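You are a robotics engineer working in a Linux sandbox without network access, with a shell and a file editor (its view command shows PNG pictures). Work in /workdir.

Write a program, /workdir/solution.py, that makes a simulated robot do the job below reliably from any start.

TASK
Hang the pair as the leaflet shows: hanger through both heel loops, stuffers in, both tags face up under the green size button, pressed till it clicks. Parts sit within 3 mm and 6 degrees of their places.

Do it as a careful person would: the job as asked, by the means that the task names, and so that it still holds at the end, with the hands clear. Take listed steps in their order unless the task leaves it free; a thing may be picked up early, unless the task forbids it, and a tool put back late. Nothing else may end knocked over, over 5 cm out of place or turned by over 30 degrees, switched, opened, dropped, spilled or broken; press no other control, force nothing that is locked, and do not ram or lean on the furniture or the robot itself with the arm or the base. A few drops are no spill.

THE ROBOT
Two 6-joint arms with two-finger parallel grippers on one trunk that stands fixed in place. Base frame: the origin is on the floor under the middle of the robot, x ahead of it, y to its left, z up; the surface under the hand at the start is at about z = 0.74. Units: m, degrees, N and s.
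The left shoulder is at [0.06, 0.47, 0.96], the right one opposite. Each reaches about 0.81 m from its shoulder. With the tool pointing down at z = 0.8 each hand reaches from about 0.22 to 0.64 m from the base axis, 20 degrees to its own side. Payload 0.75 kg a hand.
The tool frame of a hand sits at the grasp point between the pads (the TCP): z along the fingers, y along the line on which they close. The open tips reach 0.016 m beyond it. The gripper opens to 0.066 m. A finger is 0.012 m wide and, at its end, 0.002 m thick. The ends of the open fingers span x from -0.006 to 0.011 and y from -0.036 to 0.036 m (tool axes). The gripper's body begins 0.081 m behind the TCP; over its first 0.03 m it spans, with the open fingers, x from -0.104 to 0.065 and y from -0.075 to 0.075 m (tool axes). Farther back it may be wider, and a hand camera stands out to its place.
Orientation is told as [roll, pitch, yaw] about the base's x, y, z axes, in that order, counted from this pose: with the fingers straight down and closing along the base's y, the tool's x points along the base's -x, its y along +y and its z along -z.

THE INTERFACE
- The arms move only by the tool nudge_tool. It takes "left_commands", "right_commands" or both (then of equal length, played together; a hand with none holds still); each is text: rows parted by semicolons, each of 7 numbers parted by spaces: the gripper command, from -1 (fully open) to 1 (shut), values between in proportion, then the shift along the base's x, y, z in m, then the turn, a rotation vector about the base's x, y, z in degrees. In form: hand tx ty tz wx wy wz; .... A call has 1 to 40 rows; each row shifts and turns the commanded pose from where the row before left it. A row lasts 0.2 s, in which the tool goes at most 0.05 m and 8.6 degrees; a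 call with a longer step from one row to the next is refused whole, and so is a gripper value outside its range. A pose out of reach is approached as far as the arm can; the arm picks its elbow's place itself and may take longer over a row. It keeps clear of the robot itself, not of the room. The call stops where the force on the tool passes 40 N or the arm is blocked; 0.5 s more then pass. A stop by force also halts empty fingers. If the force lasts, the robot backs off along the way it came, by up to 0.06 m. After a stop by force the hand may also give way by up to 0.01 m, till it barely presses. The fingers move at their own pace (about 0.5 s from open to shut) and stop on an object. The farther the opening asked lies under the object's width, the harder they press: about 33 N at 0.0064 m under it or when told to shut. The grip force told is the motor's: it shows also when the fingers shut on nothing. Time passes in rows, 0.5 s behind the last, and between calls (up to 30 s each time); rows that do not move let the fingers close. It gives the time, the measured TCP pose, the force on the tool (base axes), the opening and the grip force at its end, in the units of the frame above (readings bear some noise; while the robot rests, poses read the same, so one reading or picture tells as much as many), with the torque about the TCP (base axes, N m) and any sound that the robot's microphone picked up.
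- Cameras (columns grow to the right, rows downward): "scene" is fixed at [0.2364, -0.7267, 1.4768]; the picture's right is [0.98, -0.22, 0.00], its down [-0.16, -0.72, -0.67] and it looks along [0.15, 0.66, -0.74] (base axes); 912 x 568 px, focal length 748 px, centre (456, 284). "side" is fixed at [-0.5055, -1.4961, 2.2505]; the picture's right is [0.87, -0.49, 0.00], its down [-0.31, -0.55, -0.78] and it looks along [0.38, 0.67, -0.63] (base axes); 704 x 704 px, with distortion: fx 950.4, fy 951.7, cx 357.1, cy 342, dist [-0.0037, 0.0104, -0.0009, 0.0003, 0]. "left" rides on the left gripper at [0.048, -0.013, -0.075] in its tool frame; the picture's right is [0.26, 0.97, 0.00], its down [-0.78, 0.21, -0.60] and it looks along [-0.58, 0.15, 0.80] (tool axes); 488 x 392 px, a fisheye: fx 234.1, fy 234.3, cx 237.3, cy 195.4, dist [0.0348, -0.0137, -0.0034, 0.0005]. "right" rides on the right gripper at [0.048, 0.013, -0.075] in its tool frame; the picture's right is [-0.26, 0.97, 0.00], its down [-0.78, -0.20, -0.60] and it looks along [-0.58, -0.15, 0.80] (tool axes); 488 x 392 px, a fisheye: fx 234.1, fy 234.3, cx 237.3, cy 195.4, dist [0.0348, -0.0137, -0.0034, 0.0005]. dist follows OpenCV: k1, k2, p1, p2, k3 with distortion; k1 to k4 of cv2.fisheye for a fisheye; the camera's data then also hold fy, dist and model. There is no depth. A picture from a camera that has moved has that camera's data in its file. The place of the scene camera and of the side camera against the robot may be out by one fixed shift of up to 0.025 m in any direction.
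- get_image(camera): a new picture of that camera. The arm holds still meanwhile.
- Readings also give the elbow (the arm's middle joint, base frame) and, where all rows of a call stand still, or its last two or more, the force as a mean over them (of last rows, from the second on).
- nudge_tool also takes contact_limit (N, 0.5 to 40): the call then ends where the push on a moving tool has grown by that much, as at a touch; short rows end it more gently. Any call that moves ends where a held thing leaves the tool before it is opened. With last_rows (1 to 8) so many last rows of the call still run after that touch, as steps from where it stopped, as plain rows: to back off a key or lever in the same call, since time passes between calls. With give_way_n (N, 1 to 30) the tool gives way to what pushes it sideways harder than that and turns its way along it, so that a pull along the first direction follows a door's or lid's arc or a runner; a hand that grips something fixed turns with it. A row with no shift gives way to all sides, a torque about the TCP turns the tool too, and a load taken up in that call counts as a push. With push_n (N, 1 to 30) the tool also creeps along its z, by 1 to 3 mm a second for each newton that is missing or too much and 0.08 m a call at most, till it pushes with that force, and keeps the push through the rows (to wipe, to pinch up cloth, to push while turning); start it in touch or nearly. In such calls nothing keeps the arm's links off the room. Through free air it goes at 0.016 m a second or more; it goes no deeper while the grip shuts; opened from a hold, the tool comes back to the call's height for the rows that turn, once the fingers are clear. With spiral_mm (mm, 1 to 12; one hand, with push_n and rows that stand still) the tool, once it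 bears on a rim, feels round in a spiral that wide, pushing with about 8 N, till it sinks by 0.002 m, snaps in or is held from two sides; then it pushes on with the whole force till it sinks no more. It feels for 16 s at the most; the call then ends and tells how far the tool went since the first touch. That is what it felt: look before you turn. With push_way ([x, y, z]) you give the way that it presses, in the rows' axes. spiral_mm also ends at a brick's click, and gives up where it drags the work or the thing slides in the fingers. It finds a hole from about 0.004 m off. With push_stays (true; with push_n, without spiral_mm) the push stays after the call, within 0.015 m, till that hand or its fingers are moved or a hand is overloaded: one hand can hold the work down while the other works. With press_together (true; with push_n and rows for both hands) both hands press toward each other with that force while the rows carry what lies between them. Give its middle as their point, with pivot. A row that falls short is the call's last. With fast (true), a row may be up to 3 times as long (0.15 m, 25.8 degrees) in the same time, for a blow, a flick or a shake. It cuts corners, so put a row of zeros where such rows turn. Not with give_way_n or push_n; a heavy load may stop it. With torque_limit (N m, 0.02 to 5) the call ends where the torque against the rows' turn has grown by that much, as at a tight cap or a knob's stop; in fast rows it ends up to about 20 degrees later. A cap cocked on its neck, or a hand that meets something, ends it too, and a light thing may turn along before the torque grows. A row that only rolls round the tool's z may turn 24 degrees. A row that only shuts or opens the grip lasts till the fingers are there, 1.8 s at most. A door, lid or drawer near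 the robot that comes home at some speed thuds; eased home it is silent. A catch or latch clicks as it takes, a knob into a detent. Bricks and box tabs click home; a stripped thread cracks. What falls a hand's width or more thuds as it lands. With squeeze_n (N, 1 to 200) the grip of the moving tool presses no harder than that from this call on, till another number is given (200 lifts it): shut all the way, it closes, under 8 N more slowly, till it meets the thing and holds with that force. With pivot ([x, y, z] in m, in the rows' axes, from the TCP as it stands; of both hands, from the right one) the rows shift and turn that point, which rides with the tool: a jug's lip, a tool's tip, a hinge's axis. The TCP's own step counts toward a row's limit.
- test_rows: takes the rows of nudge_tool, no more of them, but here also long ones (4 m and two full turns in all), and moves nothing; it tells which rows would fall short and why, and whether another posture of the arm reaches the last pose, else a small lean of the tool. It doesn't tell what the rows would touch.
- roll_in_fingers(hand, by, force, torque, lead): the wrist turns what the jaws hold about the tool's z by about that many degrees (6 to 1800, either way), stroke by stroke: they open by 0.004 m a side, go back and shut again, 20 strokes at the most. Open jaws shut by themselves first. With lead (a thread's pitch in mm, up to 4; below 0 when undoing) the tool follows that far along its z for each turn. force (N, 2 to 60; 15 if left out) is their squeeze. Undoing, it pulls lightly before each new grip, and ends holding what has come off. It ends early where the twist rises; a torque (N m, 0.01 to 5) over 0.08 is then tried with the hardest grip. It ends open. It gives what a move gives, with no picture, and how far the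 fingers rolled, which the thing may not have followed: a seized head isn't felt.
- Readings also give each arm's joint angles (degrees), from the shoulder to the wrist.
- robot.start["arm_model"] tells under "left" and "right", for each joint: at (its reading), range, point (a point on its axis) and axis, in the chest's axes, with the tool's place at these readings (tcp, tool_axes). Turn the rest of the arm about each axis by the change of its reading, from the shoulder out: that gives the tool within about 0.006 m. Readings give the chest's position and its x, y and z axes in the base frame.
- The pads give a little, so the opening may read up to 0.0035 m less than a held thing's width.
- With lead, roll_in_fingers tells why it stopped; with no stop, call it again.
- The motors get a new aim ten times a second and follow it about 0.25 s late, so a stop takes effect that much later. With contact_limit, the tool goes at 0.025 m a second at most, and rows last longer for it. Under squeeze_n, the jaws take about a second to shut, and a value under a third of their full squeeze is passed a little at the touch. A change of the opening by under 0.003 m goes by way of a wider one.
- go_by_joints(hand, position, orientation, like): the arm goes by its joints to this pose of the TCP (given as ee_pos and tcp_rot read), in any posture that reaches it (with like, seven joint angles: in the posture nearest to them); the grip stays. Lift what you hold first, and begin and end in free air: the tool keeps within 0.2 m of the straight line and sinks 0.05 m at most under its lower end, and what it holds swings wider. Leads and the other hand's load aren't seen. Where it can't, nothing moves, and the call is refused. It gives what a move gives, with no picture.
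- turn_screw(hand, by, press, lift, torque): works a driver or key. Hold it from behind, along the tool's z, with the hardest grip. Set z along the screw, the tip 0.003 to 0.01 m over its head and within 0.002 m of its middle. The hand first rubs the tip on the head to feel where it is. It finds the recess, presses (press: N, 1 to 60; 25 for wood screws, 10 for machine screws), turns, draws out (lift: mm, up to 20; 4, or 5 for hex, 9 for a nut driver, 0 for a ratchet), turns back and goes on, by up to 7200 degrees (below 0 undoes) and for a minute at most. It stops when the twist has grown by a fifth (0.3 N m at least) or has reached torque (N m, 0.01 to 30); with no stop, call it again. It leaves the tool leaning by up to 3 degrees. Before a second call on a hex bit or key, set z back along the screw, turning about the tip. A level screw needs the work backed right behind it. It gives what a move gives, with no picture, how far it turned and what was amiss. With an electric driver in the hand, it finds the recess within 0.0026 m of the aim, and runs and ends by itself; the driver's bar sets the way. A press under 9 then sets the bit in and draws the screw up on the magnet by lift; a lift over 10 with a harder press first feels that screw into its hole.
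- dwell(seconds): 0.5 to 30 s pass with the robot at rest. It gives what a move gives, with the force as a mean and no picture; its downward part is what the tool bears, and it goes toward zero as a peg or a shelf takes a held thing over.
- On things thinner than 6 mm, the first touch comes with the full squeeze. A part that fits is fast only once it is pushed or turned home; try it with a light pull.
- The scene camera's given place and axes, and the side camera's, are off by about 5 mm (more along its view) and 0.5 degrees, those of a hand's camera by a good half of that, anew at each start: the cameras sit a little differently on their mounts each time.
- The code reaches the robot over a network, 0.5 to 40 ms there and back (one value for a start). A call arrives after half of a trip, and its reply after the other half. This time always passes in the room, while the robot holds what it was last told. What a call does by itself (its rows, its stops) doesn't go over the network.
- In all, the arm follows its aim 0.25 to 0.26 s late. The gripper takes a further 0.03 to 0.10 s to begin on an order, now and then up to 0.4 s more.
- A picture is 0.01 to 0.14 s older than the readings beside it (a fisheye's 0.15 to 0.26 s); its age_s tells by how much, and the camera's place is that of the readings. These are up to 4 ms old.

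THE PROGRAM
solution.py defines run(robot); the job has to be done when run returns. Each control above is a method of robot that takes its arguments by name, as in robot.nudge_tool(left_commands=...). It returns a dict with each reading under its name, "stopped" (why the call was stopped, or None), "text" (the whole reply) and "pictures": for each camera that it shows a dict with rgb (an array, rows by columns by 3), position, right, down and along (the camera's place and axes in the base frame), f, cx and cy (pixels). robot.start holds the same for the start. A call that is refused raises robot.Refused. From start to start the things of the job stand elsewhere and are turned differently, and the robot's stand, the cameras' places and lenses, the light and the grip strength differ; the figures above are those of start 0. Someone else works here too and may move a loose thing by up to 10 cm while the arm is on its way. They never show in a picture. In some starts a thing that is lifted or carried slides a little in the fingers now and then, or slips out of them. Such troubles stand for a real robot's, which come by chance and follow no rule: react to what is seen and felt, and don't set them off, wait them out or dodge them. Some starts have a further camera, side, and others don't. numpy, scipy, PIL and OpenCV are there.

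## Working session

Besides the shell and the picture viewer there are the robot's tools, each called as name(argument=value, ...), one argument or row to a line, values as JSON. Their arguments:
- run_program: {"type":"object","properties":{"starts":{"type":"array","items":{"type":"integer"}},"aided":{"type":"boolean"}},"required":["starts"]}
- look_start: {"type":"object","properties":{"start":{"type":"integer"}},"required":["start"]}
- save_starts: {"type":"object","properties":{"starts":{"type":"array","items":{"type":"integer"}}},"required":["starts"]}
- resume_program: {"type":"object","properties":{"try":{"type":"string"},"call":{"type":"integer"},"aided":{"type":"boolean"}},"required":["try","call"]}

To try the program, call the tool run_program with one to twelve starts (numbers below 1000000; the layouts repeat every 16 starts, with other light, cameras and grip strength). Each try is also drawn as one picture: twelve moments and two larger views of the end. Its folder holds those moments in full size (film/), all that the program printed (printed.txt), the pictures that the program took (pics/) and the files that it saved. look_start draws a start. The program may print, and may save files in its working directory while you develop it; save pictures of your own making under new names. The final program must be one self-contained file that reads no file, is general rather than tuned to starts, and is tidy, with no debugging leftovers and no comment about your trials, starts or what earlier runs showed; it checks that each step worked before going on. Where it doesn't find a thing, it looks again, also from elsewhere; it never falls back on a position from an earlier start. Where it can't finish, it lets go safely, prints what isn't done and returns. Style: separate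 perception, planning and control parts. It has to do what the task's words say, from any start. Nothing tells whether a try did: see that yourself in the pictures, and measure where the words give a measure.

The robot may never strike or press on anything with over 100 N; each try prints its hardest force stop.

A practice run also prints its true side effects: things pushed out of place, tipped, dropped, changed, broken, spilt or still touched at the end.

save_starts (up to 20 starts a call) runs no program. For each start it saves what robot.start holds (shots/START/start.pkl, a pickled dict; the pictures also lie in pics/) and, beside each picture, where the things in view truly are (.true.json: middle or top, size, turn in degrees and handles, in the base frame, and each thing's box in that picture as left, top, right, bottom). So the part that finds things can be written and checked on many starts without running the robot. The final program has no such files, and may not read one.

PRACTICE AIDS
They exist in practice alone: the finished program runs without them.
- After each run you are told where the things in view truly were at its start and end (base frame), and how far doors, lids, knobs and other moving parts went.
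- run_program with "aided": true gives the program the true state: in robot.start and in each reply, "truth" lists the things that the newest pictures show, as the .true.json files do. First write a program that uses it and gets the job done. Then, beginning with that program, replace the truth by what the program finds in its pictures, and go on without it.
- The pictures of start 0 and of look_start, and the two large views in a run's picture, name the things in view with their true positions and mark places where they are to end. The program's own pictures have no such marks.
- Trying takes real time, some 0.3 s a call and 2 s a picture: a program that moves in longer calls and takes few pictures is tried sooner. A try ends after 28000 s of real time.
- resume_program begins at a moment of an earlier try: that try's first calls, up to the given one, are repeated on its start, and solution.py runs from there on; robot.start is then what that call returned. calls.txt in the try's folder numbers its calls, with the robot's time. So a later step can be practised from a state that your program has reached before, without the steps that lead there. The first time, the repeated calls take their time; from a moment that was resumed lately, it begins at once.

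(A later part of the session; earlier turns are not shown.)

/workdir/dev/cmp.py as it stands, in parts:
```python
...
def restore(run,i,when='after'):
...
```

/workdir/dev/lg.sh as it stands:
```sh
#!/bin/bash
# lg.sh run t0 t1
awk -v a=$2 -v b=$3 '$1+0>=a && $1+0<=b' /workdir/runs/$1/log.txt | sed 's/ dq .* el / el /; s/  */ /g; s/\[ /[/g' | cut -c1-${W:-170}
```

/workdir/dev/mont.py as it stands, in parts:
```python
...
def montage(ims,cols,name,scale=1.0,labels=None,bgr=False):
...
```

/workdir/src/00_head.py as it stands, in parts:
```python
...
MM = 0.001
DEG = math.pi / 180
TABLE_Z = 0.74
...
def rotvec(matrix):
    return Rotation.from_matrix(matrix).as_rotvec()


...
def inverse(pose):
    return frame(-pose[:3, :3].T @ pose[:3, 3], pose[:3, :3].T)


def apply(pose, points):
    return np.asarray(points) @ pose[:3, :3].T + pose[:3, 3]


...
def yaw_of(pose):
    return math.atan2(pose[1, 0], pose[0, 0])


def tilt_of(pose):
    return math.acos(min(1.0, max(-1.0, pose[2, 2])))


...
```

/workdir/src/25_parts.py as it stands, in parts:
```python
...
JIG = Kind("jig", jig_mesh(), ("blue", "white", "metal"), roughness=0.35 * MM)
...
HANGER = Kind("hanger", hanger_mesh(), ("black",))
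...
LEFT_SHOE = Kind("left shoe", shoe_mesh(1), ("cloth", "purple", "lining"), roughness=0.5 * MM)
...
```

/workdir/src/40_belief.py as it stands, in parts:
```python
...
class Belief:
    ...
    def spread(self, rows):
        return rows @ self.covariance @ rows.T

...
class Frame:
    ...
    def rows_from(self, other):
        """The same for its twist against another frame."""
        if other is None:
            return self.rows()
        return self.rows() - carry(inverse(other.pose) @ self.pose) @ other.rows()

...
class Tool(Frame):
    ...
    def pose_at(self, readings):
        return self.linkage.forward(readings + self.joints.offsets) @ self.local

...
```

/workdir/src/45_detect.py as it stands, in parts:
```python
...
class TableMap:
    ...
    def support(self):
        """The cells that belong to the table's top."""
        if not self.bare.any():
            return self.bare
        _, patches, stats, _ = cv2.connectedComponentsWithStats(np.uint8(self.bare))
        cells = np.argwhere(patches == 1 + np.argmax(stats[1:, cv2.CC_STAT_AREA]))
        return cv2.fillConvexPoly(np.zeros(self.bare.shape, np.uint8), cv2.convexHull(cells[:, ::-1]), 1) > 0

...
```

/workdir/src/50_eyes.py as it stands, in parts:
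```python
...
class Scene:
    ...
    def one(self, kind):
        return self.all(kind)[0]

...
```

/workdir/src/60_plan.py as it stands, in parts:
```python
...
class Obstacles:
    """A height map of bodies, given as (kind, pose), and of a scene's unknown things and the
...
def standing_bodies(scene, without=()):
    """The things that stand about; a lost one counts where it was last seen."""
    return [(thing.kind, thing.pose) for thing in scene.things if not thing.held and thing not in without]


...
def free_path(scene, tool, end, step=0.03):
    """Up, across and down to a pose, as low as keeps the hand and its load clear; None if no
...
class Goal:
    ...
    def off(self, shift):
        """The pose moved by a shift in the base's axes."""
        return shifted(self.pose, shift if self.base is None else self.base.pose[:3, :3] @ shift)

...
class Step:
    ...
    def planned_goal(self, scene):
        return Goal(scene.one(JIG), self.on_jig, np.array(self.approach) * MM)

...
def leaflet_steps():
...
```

```bash
cd /workdir/dev; cat > /tmp/c3.py <<'EOF'
import sys; sys.path.insert(0,'/workdir/dev')
from cmp import *
for w in ('before','after'):
    sc,d,pic=restore('019_start8',21,w); s=sc.one(LEFT_SHOE); J=sc.one(JIG)
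    P=inverse(J.pose)@s.pose; print(w,P[:3,3]/MM,rotvec(P[:3,:3])/DEG,'sd',np.sqrt(np.diag(sc.belief.spread(s.rows_from(J))))/np.r_[[MM]*3,[DEG]*3], sc.tools['right'].joints.offsets/DEG)
print([ (t['name'],t['centre'],t['foot_top_z'],t['yaw']) for t in d['truth'] if 'trainer' in t['name']])
sc,d,pic=restore('019_start8',20,'after'); s=sc.one(LEFT_SHOE); J=sc.one(JIG); tool=sc.tools['right']
st=leaflet_steps()[1]; g=st.planned_goal(sc)
path=free_path(sc,tool,g.off(g.approach[0])@inverse(s.local)); print(len(path))
hp=apply(sc.one(HANGER).pose,HANGER.hull)
for q in path[::3]:
    T=tool.pose_at(q)@s.local; P=inverse(J.pose)@T; pts=apply(T,s.kind.hull)
    print(P[:3,3]/MM,'%.0f tilt %.0f'%(yaw_of(P)/DEG,tilt_of(P)/DEG),'d %.0f'%(np.linalg.norm(pts[:,None]-hp,axis=2).min()/MM),q/DEG)
EOF
python /tmp/c3.py
```

```text
before [17.58 82.18 31.82] [ 0.23  0.06 -0.04] sd [2.76 2.43 2.29 0.62 0.68 0.62] [-1.71  0.37 -0.65  3.8   0.38 -0.38]
after [13.65 82.93 31.43] [2.49 2.31 0.79] sd [0.69 0.72 0.8  0.37 0.42 0.31] [-1.56  0.34 -0.65  3.8   0.35 -0.22]
[('light blue trainer', [0.43, 0.033, 0.808], [0.759, 0.857], -89.0), ('light blue trainer', [0.267, -0.192, 0.782], [0.74, 0.823], -150.0)]
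83
[ 193.02 -457.5    58.29] 87 tilt 1 d 282 [-2.91 32.47 82.72 12.25 70.91 83.01]
[ 191.92 -456.95   91.1 ] 87 tilt 1 d 282 [-2.91 29.77 80.66 11.98 75.48 84.47]
[ 190.06 -456.02  146.18] 87 tilt 1 d 292 [-2.91 26.34 75.47 11.75 83.76 87.01]
[ 187.71 -454.85  215.78] 86 tilt 1 d 319 [-2.91 24.4  65.24 11.97 95.45 90.56]
[ 185.62 -453.81  277.66] 86 tilt 1 d 352 [ -2.91  25.86  50.95  12.93 107.73  94.51]
[ 184.29 -453.15  317.27] 86 tilt 1 d 377 [ -2.91  30.03  35.9   14.48 118.07  98.27]
[ 187.51 -448.38  333.72] 89 tilt 1 d 385 [ -2.23  34.64  24.    15.71 124.83  98.78]
[ 199.21 -433.03  332.15] 98 tilt 3 d 371 [ -0.07  34.78  24.    14.66 124.3   91.12]
[ 212.09 -412.59  330.82] 108 tilt 5 d 355 [  2.5   34.95  24.    13.43 123.66  82.  ]
[ 226.01 -383.87  329.86] 121 tilt 8 d 338 [  5.72  35.16  24.    11.87 122.87  70.59]
[ 238.78 -343.95  329.5 ] 138 tilt 12 d 319 [  9.73  35.43  24.     9.95 121.88  56.4 ]
[ 245.88 -291.57  329.74] 158 tilt 15 d 301 [ 14.53  35.75  24.     7.63 120.69  39.39]
[ 241.45 -229.04  330.07] -179 tilt 18 d 285 [ 20.01  36.11  24.     5.   119.34  19.98]
[ 221.23 -163.06  329.45] -153 tilt 19 d 273 [ 25.95  36.5   24.     2.14 117.87  -1.05]
[ 185.76 -102.88  326.91] -126 tilt 19 d 262 [ 32.04  36.91  24.    -0.8  116.36 -22.64]
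[141.11 -56.07 322.28] -99 tilt 18 d 252 [ 37.98  37.3   24.    -3.65 114.9  -43.67]
[ 95.82 -25.12 316.41] -75 tilt 15 d 242 [ 43.46  37.66  24.    -6.29 113.54 -63.09]
[ 56.68  -7.58 310.57] -54 tilt 12 d 234 [ 48.26  37.98  24.    -8.6  112.36 -80.09]
[ 26.5    1.16 305.7 ] -37 tilt 8 d 224 [ 52.27  38.25  24.   -10.53 111.37 -94.28]
[  4.78   5.19 302.11] -23 tilt 6 d 217 [  55.49   38.46   24.    -12.08  110.57 -105.7 ]
[-10.62   7.06 299.64] -12 tilt 4 d 213 [  58.06   38.63   24.    -13.32  109.94 -114.81]
[-22.13   8.07 297.91] -3 tilt 4 d 211 [  60.23   38.77   24.    -14.36  109.4  -122.47]
[-22.93  12.56 281.41] -0 tilt 4 d 195 [  60.91   36.58   31.51  -14.38  103.8  -123.81]
[-17.01  22.41 244.09] -0 tilt 3 d 159 [  60.91   35.24   41.41  -14.09   94.82 -122.13]
[ -7.76  37.8  185.82] -0 tilt 2 d 107 [  60.91   36.94   49.69  -14.1    84.13 -120.19]
[  2.65  55.12 120.29] -0 tilt 1 d 50 [  60.91   41.78   53.55  -14.42   74.57 -118.4 ]
[10.89 68.83 68.45] -0 tilt 1 d 2 [  60.91   47.23   53.46  -14.8    68.52 -117.18]
[15.8  77.   37.57] -0 tilt 0 d 5 [  60.91   51.1    52.11  -15.04   65.58 -116.56]
```

```bash
cd /workdir/dev; cat > hm.py <<'EOF'
from cmp import *
def hmap(sc):
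    H=Obstacles(standing_bodies(sc),sc).layers[0]; im=cv2.applyColorMap(np.uint8(np.clip((H-TABLE_Z)/.3,0,1)*255),cv2.COLORMAP_JET)[...,::-1].copy(); im[H<=0]=0
    sup=cv2.resize(np.uint8(sc.table.support()),H.shape[::-1],interpolation=0)>0; bare=cv2.resize(np.uint8(sc.table.bare),H.shape[::-1],interpolation=0)>0
    im[(H<=0)&sup]=(60,60,60); im[(H<=0)&bare]=(40,110,40)
    return im[::-1,::-1].copy()
if __name__=='__main__':
    ims=[hmap(restore(a.split(':')[0],int(a.split(':')[1]))[0]) for a in sys.argv[1:]]
    montage(ims,2,'v/o.png',1.0)
EOF
python hm.py 019_start8:20 019_start1:20 019_start6:20 018_start14:20
```

```text
(no output)
```

View /workdir/v/o.png

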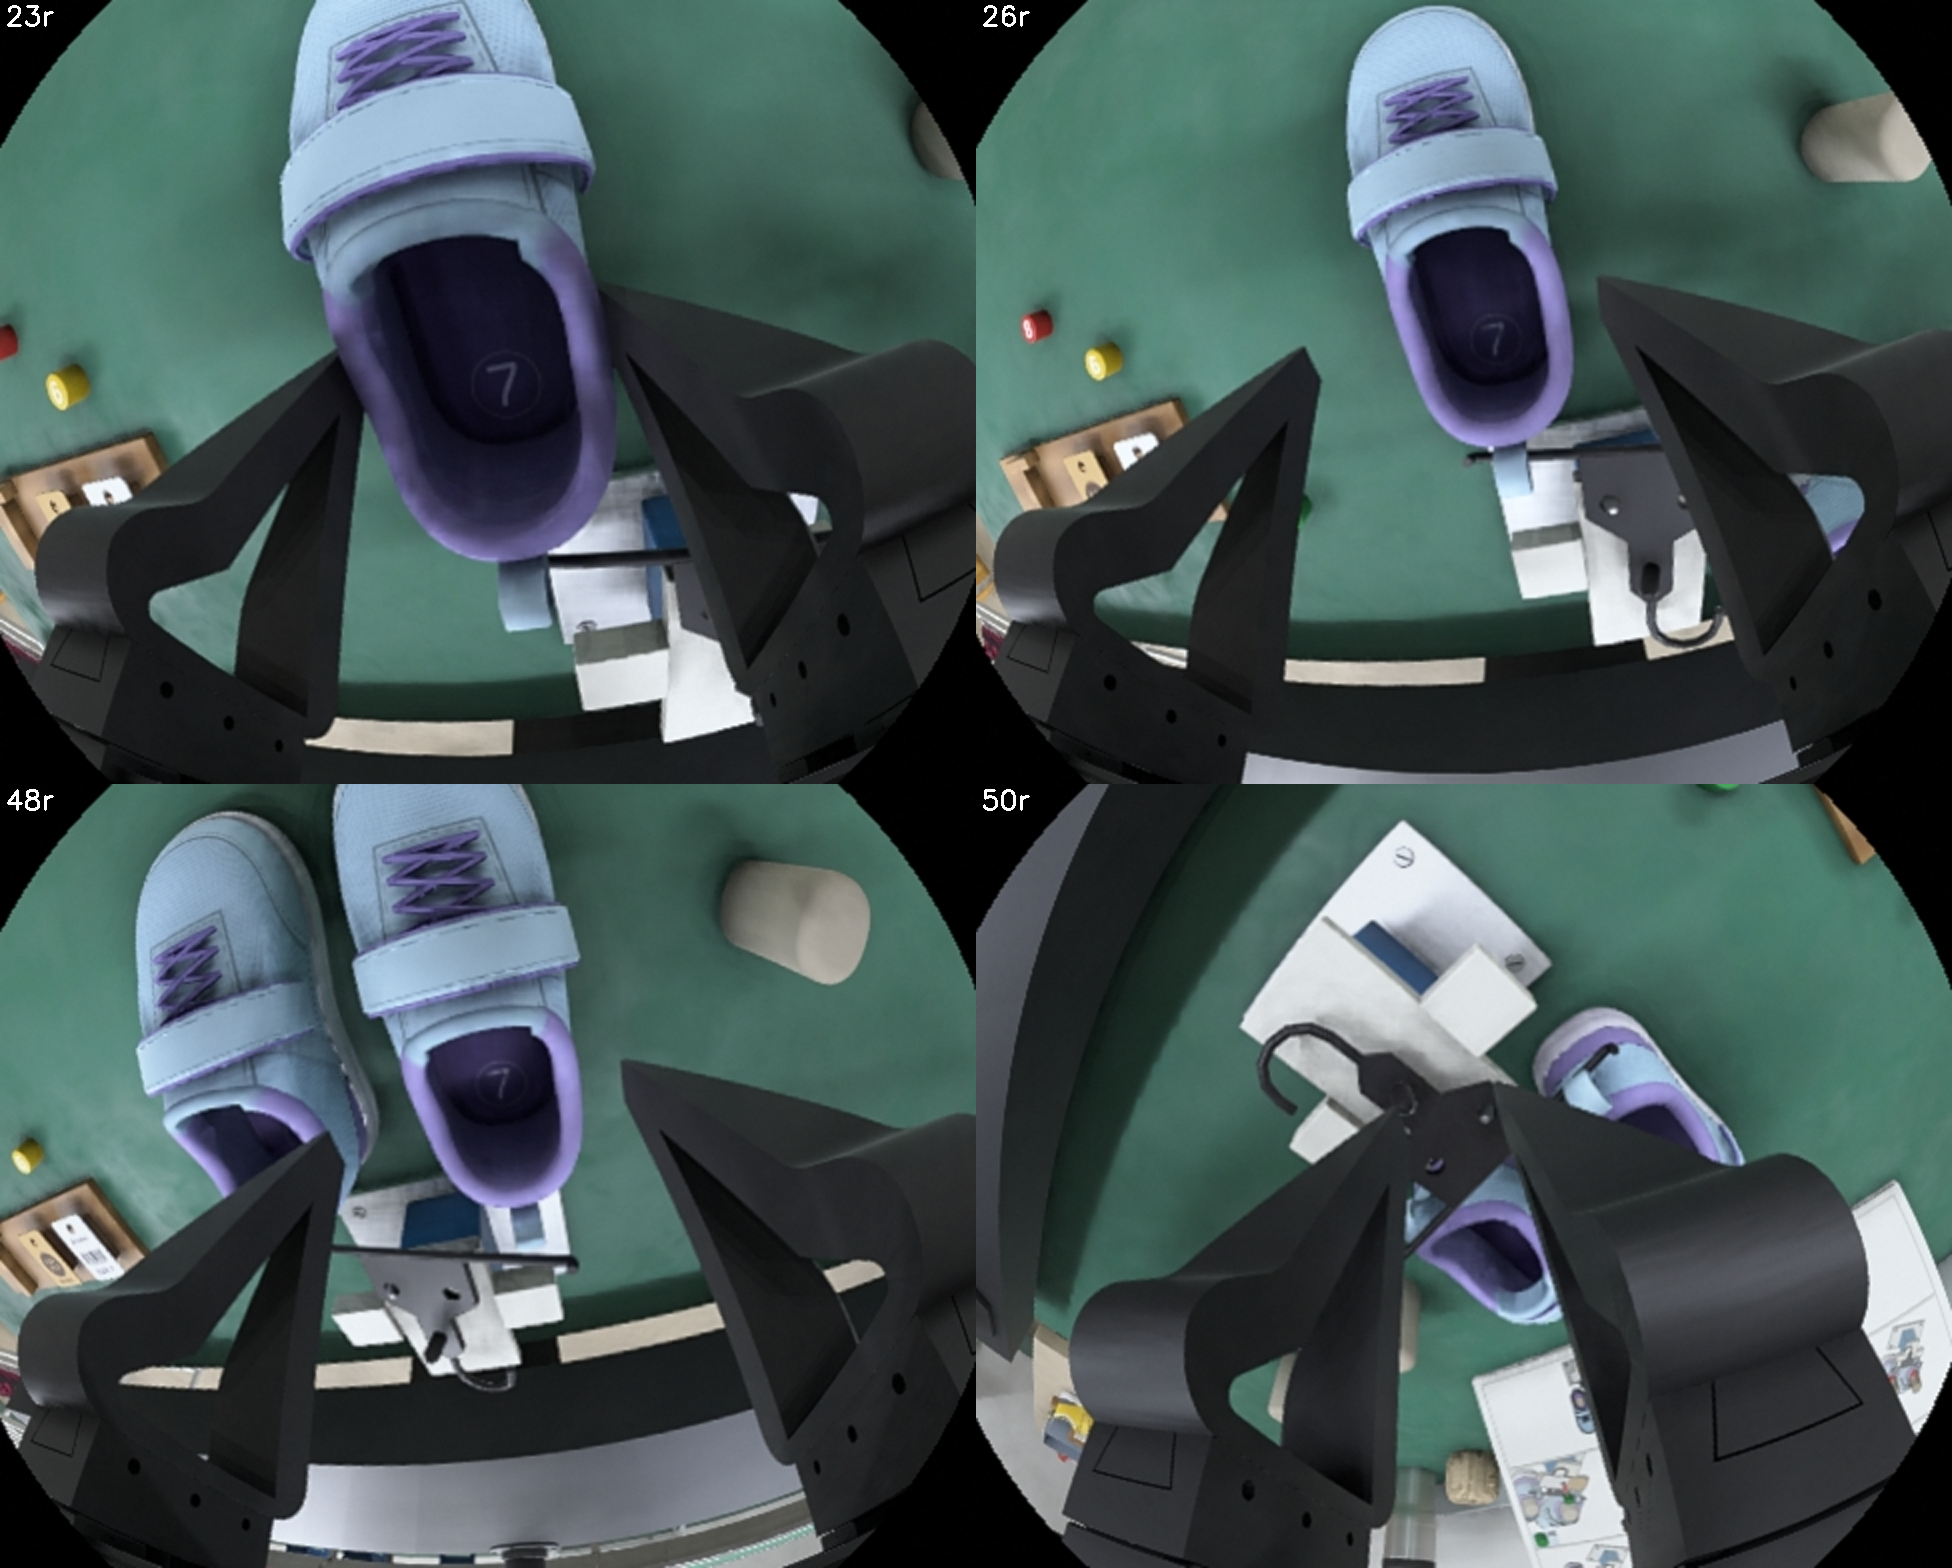

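```bash
cd /workdir/dev; cat mont.py | head -20; ls -la v/o.png ../v/o.png 2>&1; sed -i "s#'v/o.png'#'/workdir/v/h.png'#" hm.py; python hm.py 019_start8:20 019_start1:20 019_start6:20 018_start14:20; ls -la ../v/h.png
```

```text
import sys,pickle,cv2,numpy as np
def pics(run,tag=None):
    L=pickle.load(open(f'runs/{run}/log.pkl','rb'))
    return [(d,d['pictures'][d['cam']]) for d in L if 'cam' in d and (tag is None or d['tag'].startswith(tag))]
def montage(ims,cols,name,scale=1.0,labels=None,bgr=False):
    ims=[cv2.resize(i,None,fx=scale,fy=scale,interpolation=cv2.INTER_CUBIC) if scale!=1 else i.copy() for i in ims]
    H=max(i.shape[0] for i in ims); W=max(i.shape[1] for i in ims); rows=-(-len(ims)//cols)
    M=np.zeros((rows*H,cols*W,3),np.uint8)
    for k,i in enumerate(ims):
        if i.ndim==2: i=np.dstack([i]*3)
        M[k//cols*H:k//cols*H+i.shape[0],k%cols*W:k%cols*W+i.shape[1]]=i
        cv2.putText(M,str(labels[k] if labels else k),(k%cols*W+3,k//cols*H+16),0,0.5,(255,255,0),1,cv2.LINE_AA)
    cv2.imwrite(name,M if bgr else M[...,::-1])
if __name__=='__main__':
    P=pics(sys.argv[1],sys.argv[2]); montage([p['rgb'] for d,p in P],int(sys.argv[3]),'v/m.png',float(sys.argv[4]) if len(sys.argv)>4 else 1)
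ls: cannot access 'v/o.png': No such file or directory
-rw-r--r-- 1 agent agent 3090967 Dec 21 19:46 ../v/o.png
-rw-r--r-- 1 agent agent 78231 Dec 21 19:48 ../v/h.png
```

View /workdir/v/h.png

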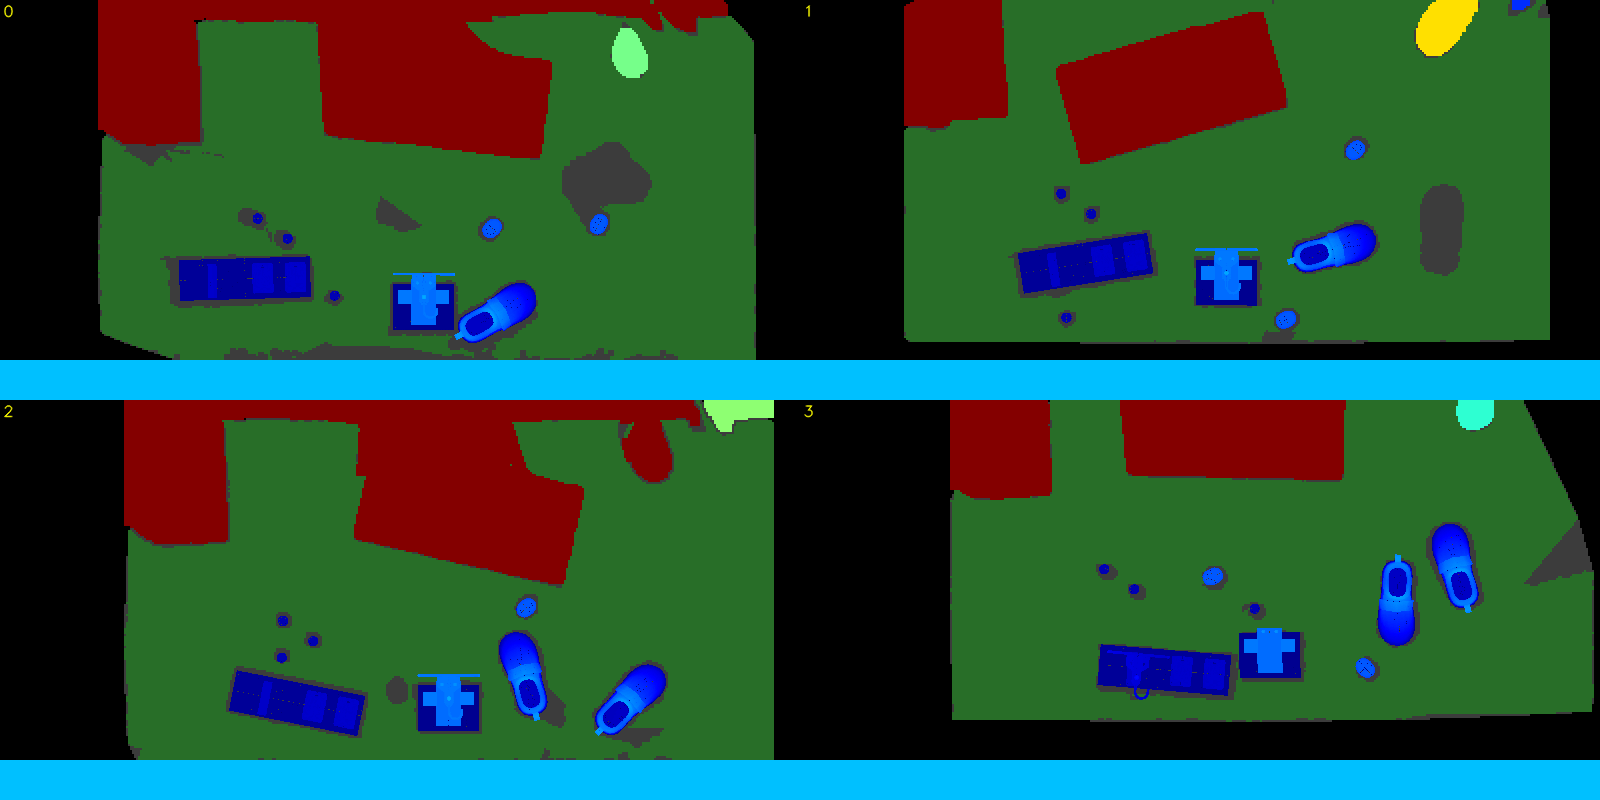

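```bash
cd /workdir; dev/lg.sh 019_start1 365 380 | cut -c1-150;  dev/lg.sh 019_start1 445 500 | grep -v " mv " | cut -c1-150
```

```text
 366.3 mv l n2 12.0mm err [-0.3 0.4 1.6] [0.1 0. 0. ] el 73 F [-6.7, 5.7, -0.2]
 367.5 mv l n1 1.7mm err [0.1 0.2 -0.2] [-0.2 -0. -0.1] el 73 F [-0.7, 0.1, -1.0]
 367.5 pic 73 call 210 left 0.1s res:0.44/130/3 lef:0.38/69/1 jig:0.49/67/1 *bar:0.67/260/1
 367.5 steered [0.21 0.14 -0.05] [-0.21 0.13 -0.15]
 369.1 shut 12 gap 39.2 10.8
 369.1 pic 74 call 212 left 0.2s *bar:0.67/260/1 res:0.50/136/4 lef:0.32/79/1 jig:0.50/69/0
 369.1 in hand [-0.12 -0.09 0.08] [0.65 0.4 -0.29] gap 39.2
 371.3 mv l n3 25.0mm err [0.2 -0.7 -1.1] [-0.1 -0.1 -0. ] el 73 F [5.4, -5.1, -3.0]
 371.3 pic 75 call 214 left 0.1s *bar:0.71/260/0 res:0.58/113/0 lef:0.45/152/1 jig:0.57/104/1 han:-0.17/12/0!
 371.3 in hand [-0.16 -0.12 0.12] [0.79 0.27 -0.3 ] gap 39.2
 379.0 mv l n28 223.5mm err [0.5 0.2 -0.8] [-0. 0. -0.] el 55 F [-0.3, -0.5, -1.6]
 379.0 pic 76 call 217 left 0.2s *bar:0.73/260/0 han:0.65/260/1 jig:0.67/83/0 lef:0.44/112/1 rig:0.50/226/5 kra:0.48/125/0 stu:0.31/23/0 stu:0.60/40/0
 379.0 in hand [-0.11 -0.16 0.07] [0.87 0.16 -0.26] gap 39.2
 379.0 BRINGFAIL the barcode tag sits too crooked in the fingers
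 379.0 SETBACK barcode tag : the barcode tag sits too crooked in the fingers
 379.0 UNLOAD barcode tag
 445.6 pic 93 call 261 left 0.1s res:0.35/121/0 *gre:0.44/60/0
 448.1 pic 94 call 263 left 0.1s res:0.73/96/0 *gre:0.40/77/0
 448.1 steered [-0.6 -0.37 -0.15] [-0.12 -0.07 -0.39]
 450.0 pic 95 call 265 left 0.1s res:0.71/89/0 *gre:0.29/90/0
 450.0 steered [-0.61 0.23 0.31] [-0.09 0.22 0.15]
 451.5 shut 25 gap 18.0 22.1
 451.5 pic 96 call 267 left 0.1s *gre:0.21/51/0! res:0.72/66/1
 451.5 in hand [-0.21 0.34 0.29] [-0.3 -0.17 0.17] gap 18.0
 452.5 shut 25 gap 18.0 21.9
 452.5 REFIND False
 452.5 SETBACK green button : the green button has slipped
 452.5 UNLOAD green button
 453.9 shut 25 gap 18.0 22.0
 456.8 pic 97 call 272 left 0.1s res:0.75/104/0 *gre:0.40/67/0
 459.0 pic 98 call 274 scene 0.2s res:0.42/191/0 rig:0.39/260/1 lef:0.39/260/1 jig:0.49/192/0 han:0.59/122/0 stu:0.25/26/0! stu:0.38/25/0 bar:0.65/85/
 459.0 CARRY green button left final tip [0. 0. 7.] lean 25b roll 0 cost 1.7 from [264. 266. 740.] -0 to [354. -55. 816.] 105 call 274
 463.0 pic 99 call 276 left 0.1s res:0.62/149/0 *gre:0.40/57/0
 465.4 pic 100 call 278 left 0.0s res:0.71/143/0 *gre:0.42/77/0
 465.4 steered [0.43 -1.24 1.05] [-0.03 -0.27 0.14]
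 467.3 pic 101 call 280 left 0.1s res:0.68/132/0 *gre:0.31/87/0
 467.3 steered [-0.84 0.11 -0.4 ] [0.18 -0.02 -0.22]
 468.7 shut 25 gap 18.3 22.6
 468.7 pic 102 call 282 left 0.1s *gre:0.26/49/1! res:0.76/98/0
 468.7 in hand [-0.33 -0.39 -0.56] [0.22 0.11 -0.14] gap 18.3
 469.7 shut 25 gap 18.3 23.6
 469.7 REFIND True
 472.2 pic 103 call 285 left 0.1s *gre:0.35/63/1 res:0.80/111/0
 472.2 in hand [-0.79 0.47 -1.33] [-3.36 -5.32 -0.16] gap 18.3
 486.8 pic 104 call 289 left 0.2s *gre:0.58/62/1 han:0.70/200/1 jig:0.53/106/2 lef:0.44/260/0 rig:0.43/254/1 kra:0.65/55/0 bar:0.74/157/2 stu:0.37/35/
 486.8 in hand [-0.71 0.48 -1.88] [-3.47 -5.22 -0.45] gap 18.3
 490.2 pic 105 call 292 left 0.3s *gre:0.68/57/0 han:0.68/212/0 jig:0.51/125/1 lef:0.41/260/0 rig:0.42/215/1 kra:0.68/75/0 bar:0.74/219/2 stu:0.28/36/
 490.2 in hand [-0.58 0.47 -2.27] [-3.46 -5.03 -0.43] gap 18.3
 490.2 steered [0.13 -0.29 0.88] [-0.1 0.4 -0.47]
 495.7 pic 106 call 297 left 0.2s *gre:0.74/58/0 han:0.69/228/2 jig:0.50/141/3 lef:0.39/259/2 rig:0.41/184/1 kra:0.69/88/4 bar:0.74/260/1 stu:0.29/34/
 495.7 in hand [-0.54 0.48 -2.39] [-3.5 -4.94 -0.41] gap 18.3
 495.7 brought green button 3.1 mm 0.0 0.8 deg [-0.52 0.66 2.95] el 80
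 497.0 push 8 [-0. 0.1 -0. ] [-0.06 0.06 0.15] [1.9, -2.3, 12.2]
 498.0 push 14 [0.1 0.2 -0.1] [-0. -0. 0.] [4.2, -9.5, 14.6]
 498.9 TEXT None ['heard: snap']
 498.9 push 20 [0.12 0.32 -0.88] [-0.13 -0.02 -0.04] [3.9, -7.4, 18.0]
 499.8 push 0 [-0.3 -0.39 -0.2 ] [-0.19 0.06 0.2 ] [4.8, -12.5, -0.5]
 499.8 pic 107 call 302 left 0.3s *gre:0.68/56/1 han:0.69/235/7 jig:0.55/139/3 lef:0.39/260/1 rig:0.43/187/1 res:-0.21/7/0! kra:0.67/82/7 bar:0.73/260
 499.8 in hand [-0.32 0.45 -2.54] [-3.44 -4.88 -0.6 ] gap 18.0
```

```bash
cd /workdir; wc -l src/* dev/*.py; cat src/00_head* src/10_arm*
```

```text
   135 src/00_head.py
    89 src/10_arm.py
   130 src/20_mesh.py
   184 src/25_parts.py
   326 src/30_camera.py
   189 src/40_belief.py
   116 src/45_detect.py
   255 src/50_eyes.py
   500 src/60_plan.py
   183 src/70_control.py
   362 src/80_job.py
    21 dev/a1.py
    12 dev/a10.py
    15 dev/a2.py
    11 dev/a3.py
    15 dev/a4.py
    21 dev/a5.py
    19 dev/a6.py
     5 dev/a7.py
    23 dev/a8.py
    19 dev/a9.py
    14 dev/aerr.py
     7 dev/b1.py
    78 dev/ba.py
     6 dev/build.py
    52 dev/cmp.py
    10 dev/crop.py
   103 dev/debug.py
    19 dev/e1.py
    19 dev/e2.py
    21 dev/e3.py
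    50 dev/e4.py
    21 dev/e5.py
    20 dev/e6.py
    11 dev/e7.py
    24 dev/e8.py
    20 dev/e9.py
     4 dev/ed.py
   127 dev/exlib.py
    25 dev/fall.py
    29 dev/fing.py
    10 dev/fjig.py
    18 dev/frest.py
    54 dev/fshoe.py
    26 dev/fshoe2.py
     9 dev/hm.py
    49 dev/leaf.py
     8 dev/lib.py
    15 dev/mont.py
   198 dev/old30.py
    15 dev/plot.py
    62 dev/shapes.py
    17 dev/t1.py
    10 dev/t10.py
    27 dev/t2.py
    32 dev/t3.py
    19 dev/t4.py
    31 dev/t5.py
    11 dev/t6.py
    17 dev/t7.py
    23 dev/t8.py
    23 dev/t9.py
    30 dev/tl.py
     6 dev/tr.py
     8 dev/u1.py
    13 dev/u2.py
    17 dev/u3.py
    13 dev/u4.py
     8 dev/u5.py
    12 dev/u6.py
    11 dev/u7.py
    15 dev/u8.py
  4097 total
"""Hang a pair of trainers on a studded hanger, as the leaflet shows.

The file has four parts: models (arm, parts), perception (edge fitting into one Gaussian
estimate of arms, cameras and things), planning (grasps, relays, paths) and control (moves,
visual servoing, the steps of the job).  Lengths are in metres and angles in radians, except
in the shapes of the parts (millimetres) and where a name or comment says degrees.
"""
import os

os.environ.setdefault("OMP_NUM_THREADS", "1")
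os.environ.setdefault("OPENBLAS_NUM_THREADS", "1")

import collections
import itertools
import math
import re
from dataclasses import dataclass, field, replace

import cv2
import numpy as np
from scipy.spatial.transform import Rotation

MM = 0.001
DEG = math.pi / 180
TABLE_Z = 0.74
HANDS = ("left", "right")
UP = np.array([0.0, 0.0, 1.0])


# ======================================================================================
# Geometry
# ======================================================================================

def rot(vector):
    """Rotation matrix of a rotation vector."""
    return cv2.Rodrigues(np.asarray(vector, float))[0]


def rotvec(matrix):
    return Rotation.from_matrix(matrix).as_rotvec()


def rot_x(a):
    c, s = math.cos(a), math.sin(a)
    return np.array([[1, 0, 0], [0, c, -s], [0, s, c]])


def rot_y(a):
    c, s = math.cos(a), math.sin(a)
    return np.array([[c, 0, s], [0, 1, 0], [-s, 0, c]])


def rot_z(a):
    c, s = math.cos(a), math.sin(a)
    return np.array([[c, -s, 0], [s, c, 0], [0, 0, 1]])


def frame(position=(0, 0, 0), rotation=None):
    pose = np.eye(4)
    pose[:3, 3] = position
    if rotation is not None:
        pose[:3, :3] = rotation
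    return pose


def flat(x, y, z=0.0, yaw=0.0):
    """A level pose."""
    return frame((x, y, z), rot_z(yaw))


def inverse(pose):
    return frame(-pose[:3, :3].T @ pose[:3, 3], pose[:3, :3].T)


def apply(pose, points):
    return np.asarray(points) @ pose[:3, :3].T + pose[:3, 3]


def shifted(pose, shift):
    return frame(pose[:3, 3] + shift, pose[:3, :3])


def raised(pose, height):
    return shifted(pose, UP * height)


def twisted(pose, twist):
    """The pose shifted by twist[:3] and turned about its own origin by twist[3:]."""
    return frame(pose[:3, 3] + twist[:3], rot(twist[3:]) @ pose[:3, :3])


def settled(pose, stance):
    """The pose tipped by the least turn, and set as high, to lie as the stance does."""
    up = pose[:3, :3] @ stance[2, :3]
    axis = np.cross(up, UP)
    tip = rot(unit(axis) * math.atan2(np.linalg.norm(axis), up[2]))
    return frame((*pose[:2, 3], stance[2, 3]), tip @ pose[:3, :3])


def twist_between(start, end):
    return np.r_[end[:3, 3] - start[:3, 3], rotvec(end[:3, :3] @ start[:3, :3].T)]


def yaw_of(pose):
    return math.atan2(pose[1, 0], pose[0, 0])


def tilt_of(pose):
    return math.acos(min(1.0, max(-1.0, pose[2, 2])))


def wrap(angle, period=2 * math.pi):
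    return (angle + period / 2) % period - period / 2


def unit(vectors):
    return vectors / (np.linalg.norm(vectors, axis=-1, keepdims=True) + 1e-12)


def skew(v):
    return np.array([[0, -v[2], v[1]], [v[2], 0, -v[0]], [-v[1], v[0], 0]])


def lever(offset):
    """Maps a twist about one point to the same motion told about a point `offset` away."""
    matrix = np.eye(6)
    matrix[:3, 3:] = -skew(offset)
    return matrix


def orthonormal(matrix):
    u, _, vt = np.linalg.svd(matrix)
    return u @ vt


# ======================================================================================
# Models: the arms
# ======================================================================================

SHOULDER = np.array([0.06, 0.47, 0.96])
UPPER_ARM = np.array([0.06, 0.0, 0.3])
FOREARM = 0.3
LONGEST_SPAN = 0.6045
HAND_LENGTH = 0.1997
FULL_GAP = 0.066
FINGERTIP = np.array([3.6, 0.0, 15.0]) * MM
TOOL_DOWN = np.diag([-1.0, 1.0, -1.0])

# Joint ranges that the plans keep to.  The elbow's lower end keeps the arm short of full stretch.
JOINT_LOW = np.array([-135, -100, 30, -110, 12, -171]) * DEG
JOINT_HIGH = np.array([135, 66, 170, 110, 122, 171]) * DEG


class Linkage:
    """Kinematics of one arm: waist, shoulder, elbow, forearm roll, wrist bend, wrist roll."""

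    def __init__(self, hand):
        self.side = 1 if hand == "left" else -1
        self.shoulder = SHOULDER * (1, self.side, 1)

    def chain(self, joints):
        """The elbow, the wrist, the joint axes and the tool's pose."""
        waist = rot_z(joints[0])
        upper = waist @ rot_y(joints[1])
        fore = upper @ rot_y(joints[2]) @ rot_z(joints[3])
        tool = fore @ rot_y(joints[4]) @ rot_z(joints[5])
        elbow = self.shoulder + upper @ UPPER_ARM
        wrist = elbow + FOREARM * fore[:, 2]
        axes = np.array([UP, waist[:, 1], waist[:, 1], fore[:, 2], fore[:, 1], tool[:, 2]])
        return elbow, wrist, axes, frame(wrist + HAND_LENGTH * tool[:, 2], tool)

    def forward(self, joints):
        return self.chain(joints)[3]

    def jacobian(self, joints):
        elbow, wrist, axes, tool = self.chain(joints)
        arms = tool[:3, 3] - np.array([self.shoulder, self.shoulder, elbow, wrist, wrist, wrist])
        return np.c_[np.cross(axes, arms), axes].T

    def weight_torques(self, joints):
        """About the torques that the arm's own weight puts on its joints."""
        elbow, wrist, axes, tool = self.chain(joints)
        pivots = np.array([self.shoulder, self.shoulder, elbow, wrist, wrist, wrist])
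        links = [(7.8, (self.shoulder + elbow) / 2, 2), (7.4, (elbow + wrist) / 2, 3), (9.8, wrist + 0.07 * tool[:3, 2], 6)]
        return sum(np.sum(np.cross(centre - pivots, -weight * UP) * axes, axis=1) * (np.arange(6) < borne_by)
                   for weight, centre, borne_by in links)

    def solve(self, poses):
        """Joint angles for one tool pose or an array of them; stretched toward it if out of reach."""
        wrist = poses[..., :3, 3] - HAND_LENGTH * poses[..., :3, 2] - self.shoulder
        upper, crank = np.linalg.norm(UPPER_ARM), math.atan2(UPPER_ARM[0], UPPER_ARM[2])
        span = np.clip(np.linalg.norm(wrist, axis=-1), 0.02, LONGEST_SPAN)
        waist = np.arctan2(wrist[..., 1], wrist[..., 0])
        elbow = np.arccos((span ** 2 - upper ** 2 - FOREARM ** 2) / (2 * upper * FOREARM)) + crank
        shoulder = (np.arctan2(np.hypot(wrist[..., 0], wrist[..., 1]), wrist[..., 2]) - crank
                    - np.arccos((span ** 2 + upper ** 2 - FOREARM ** 2) / (2 * upper * span)))
        cw, sw = np.cos(waist)[..., None], np.sin(waist)[..., None]
        cf, sf = np.cos(shoulder + elbow)[..., None], np.sin(shoulder + elbow)[..., None]
        out = cw * poses[..., 0, :3] + sw * poses[..., 1, :3]
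        y = cw * poses[..., 1, :3] - sw * poses[..., 0, :3]
        x, z = cf * out - sf * poses[..., 2, :3], sf * out + cf * poses[..., 2, :3]
        return np.stack([waist, shoulder, elbow, np.arctan2(y[..., 2], x[..., 2]),
                         np.arccos(np.clip(z[..., 2], -1, 1)), np.arctan2(z[..., 1], -z[..., 0])], -1)


def joint_room(joints):
    """The least angle by which the joints lie inside their ranges."""
    return np.minimum(joints - JOINT_LOW, JOINT_HIGH - joints).min(axis=-1)


def read_pose(reply, hand):
    turn = Rotation.from_euler("xyz", reply[hand + "_tcp_rot"], degrees=True).as_matrix()
    return frame(reply[hand + "_ee_pos"], turn @ TOOL_DOWN)


def camera_mount(hand):
    """Nominal pose of a hand's camera in the tool frame."""
    side = 1 if hand == "left" else -1
    axes = np.array([[0.2559 * side, -0.7756, -0.5771],
                     [0.9667, 0.2053 * side, 0.1527 * side],
                     [0.0, -0.5970, 0.8023]])
    return frame((0.048, -0.0125 * side, -0.075), orthonormal(axes))
```

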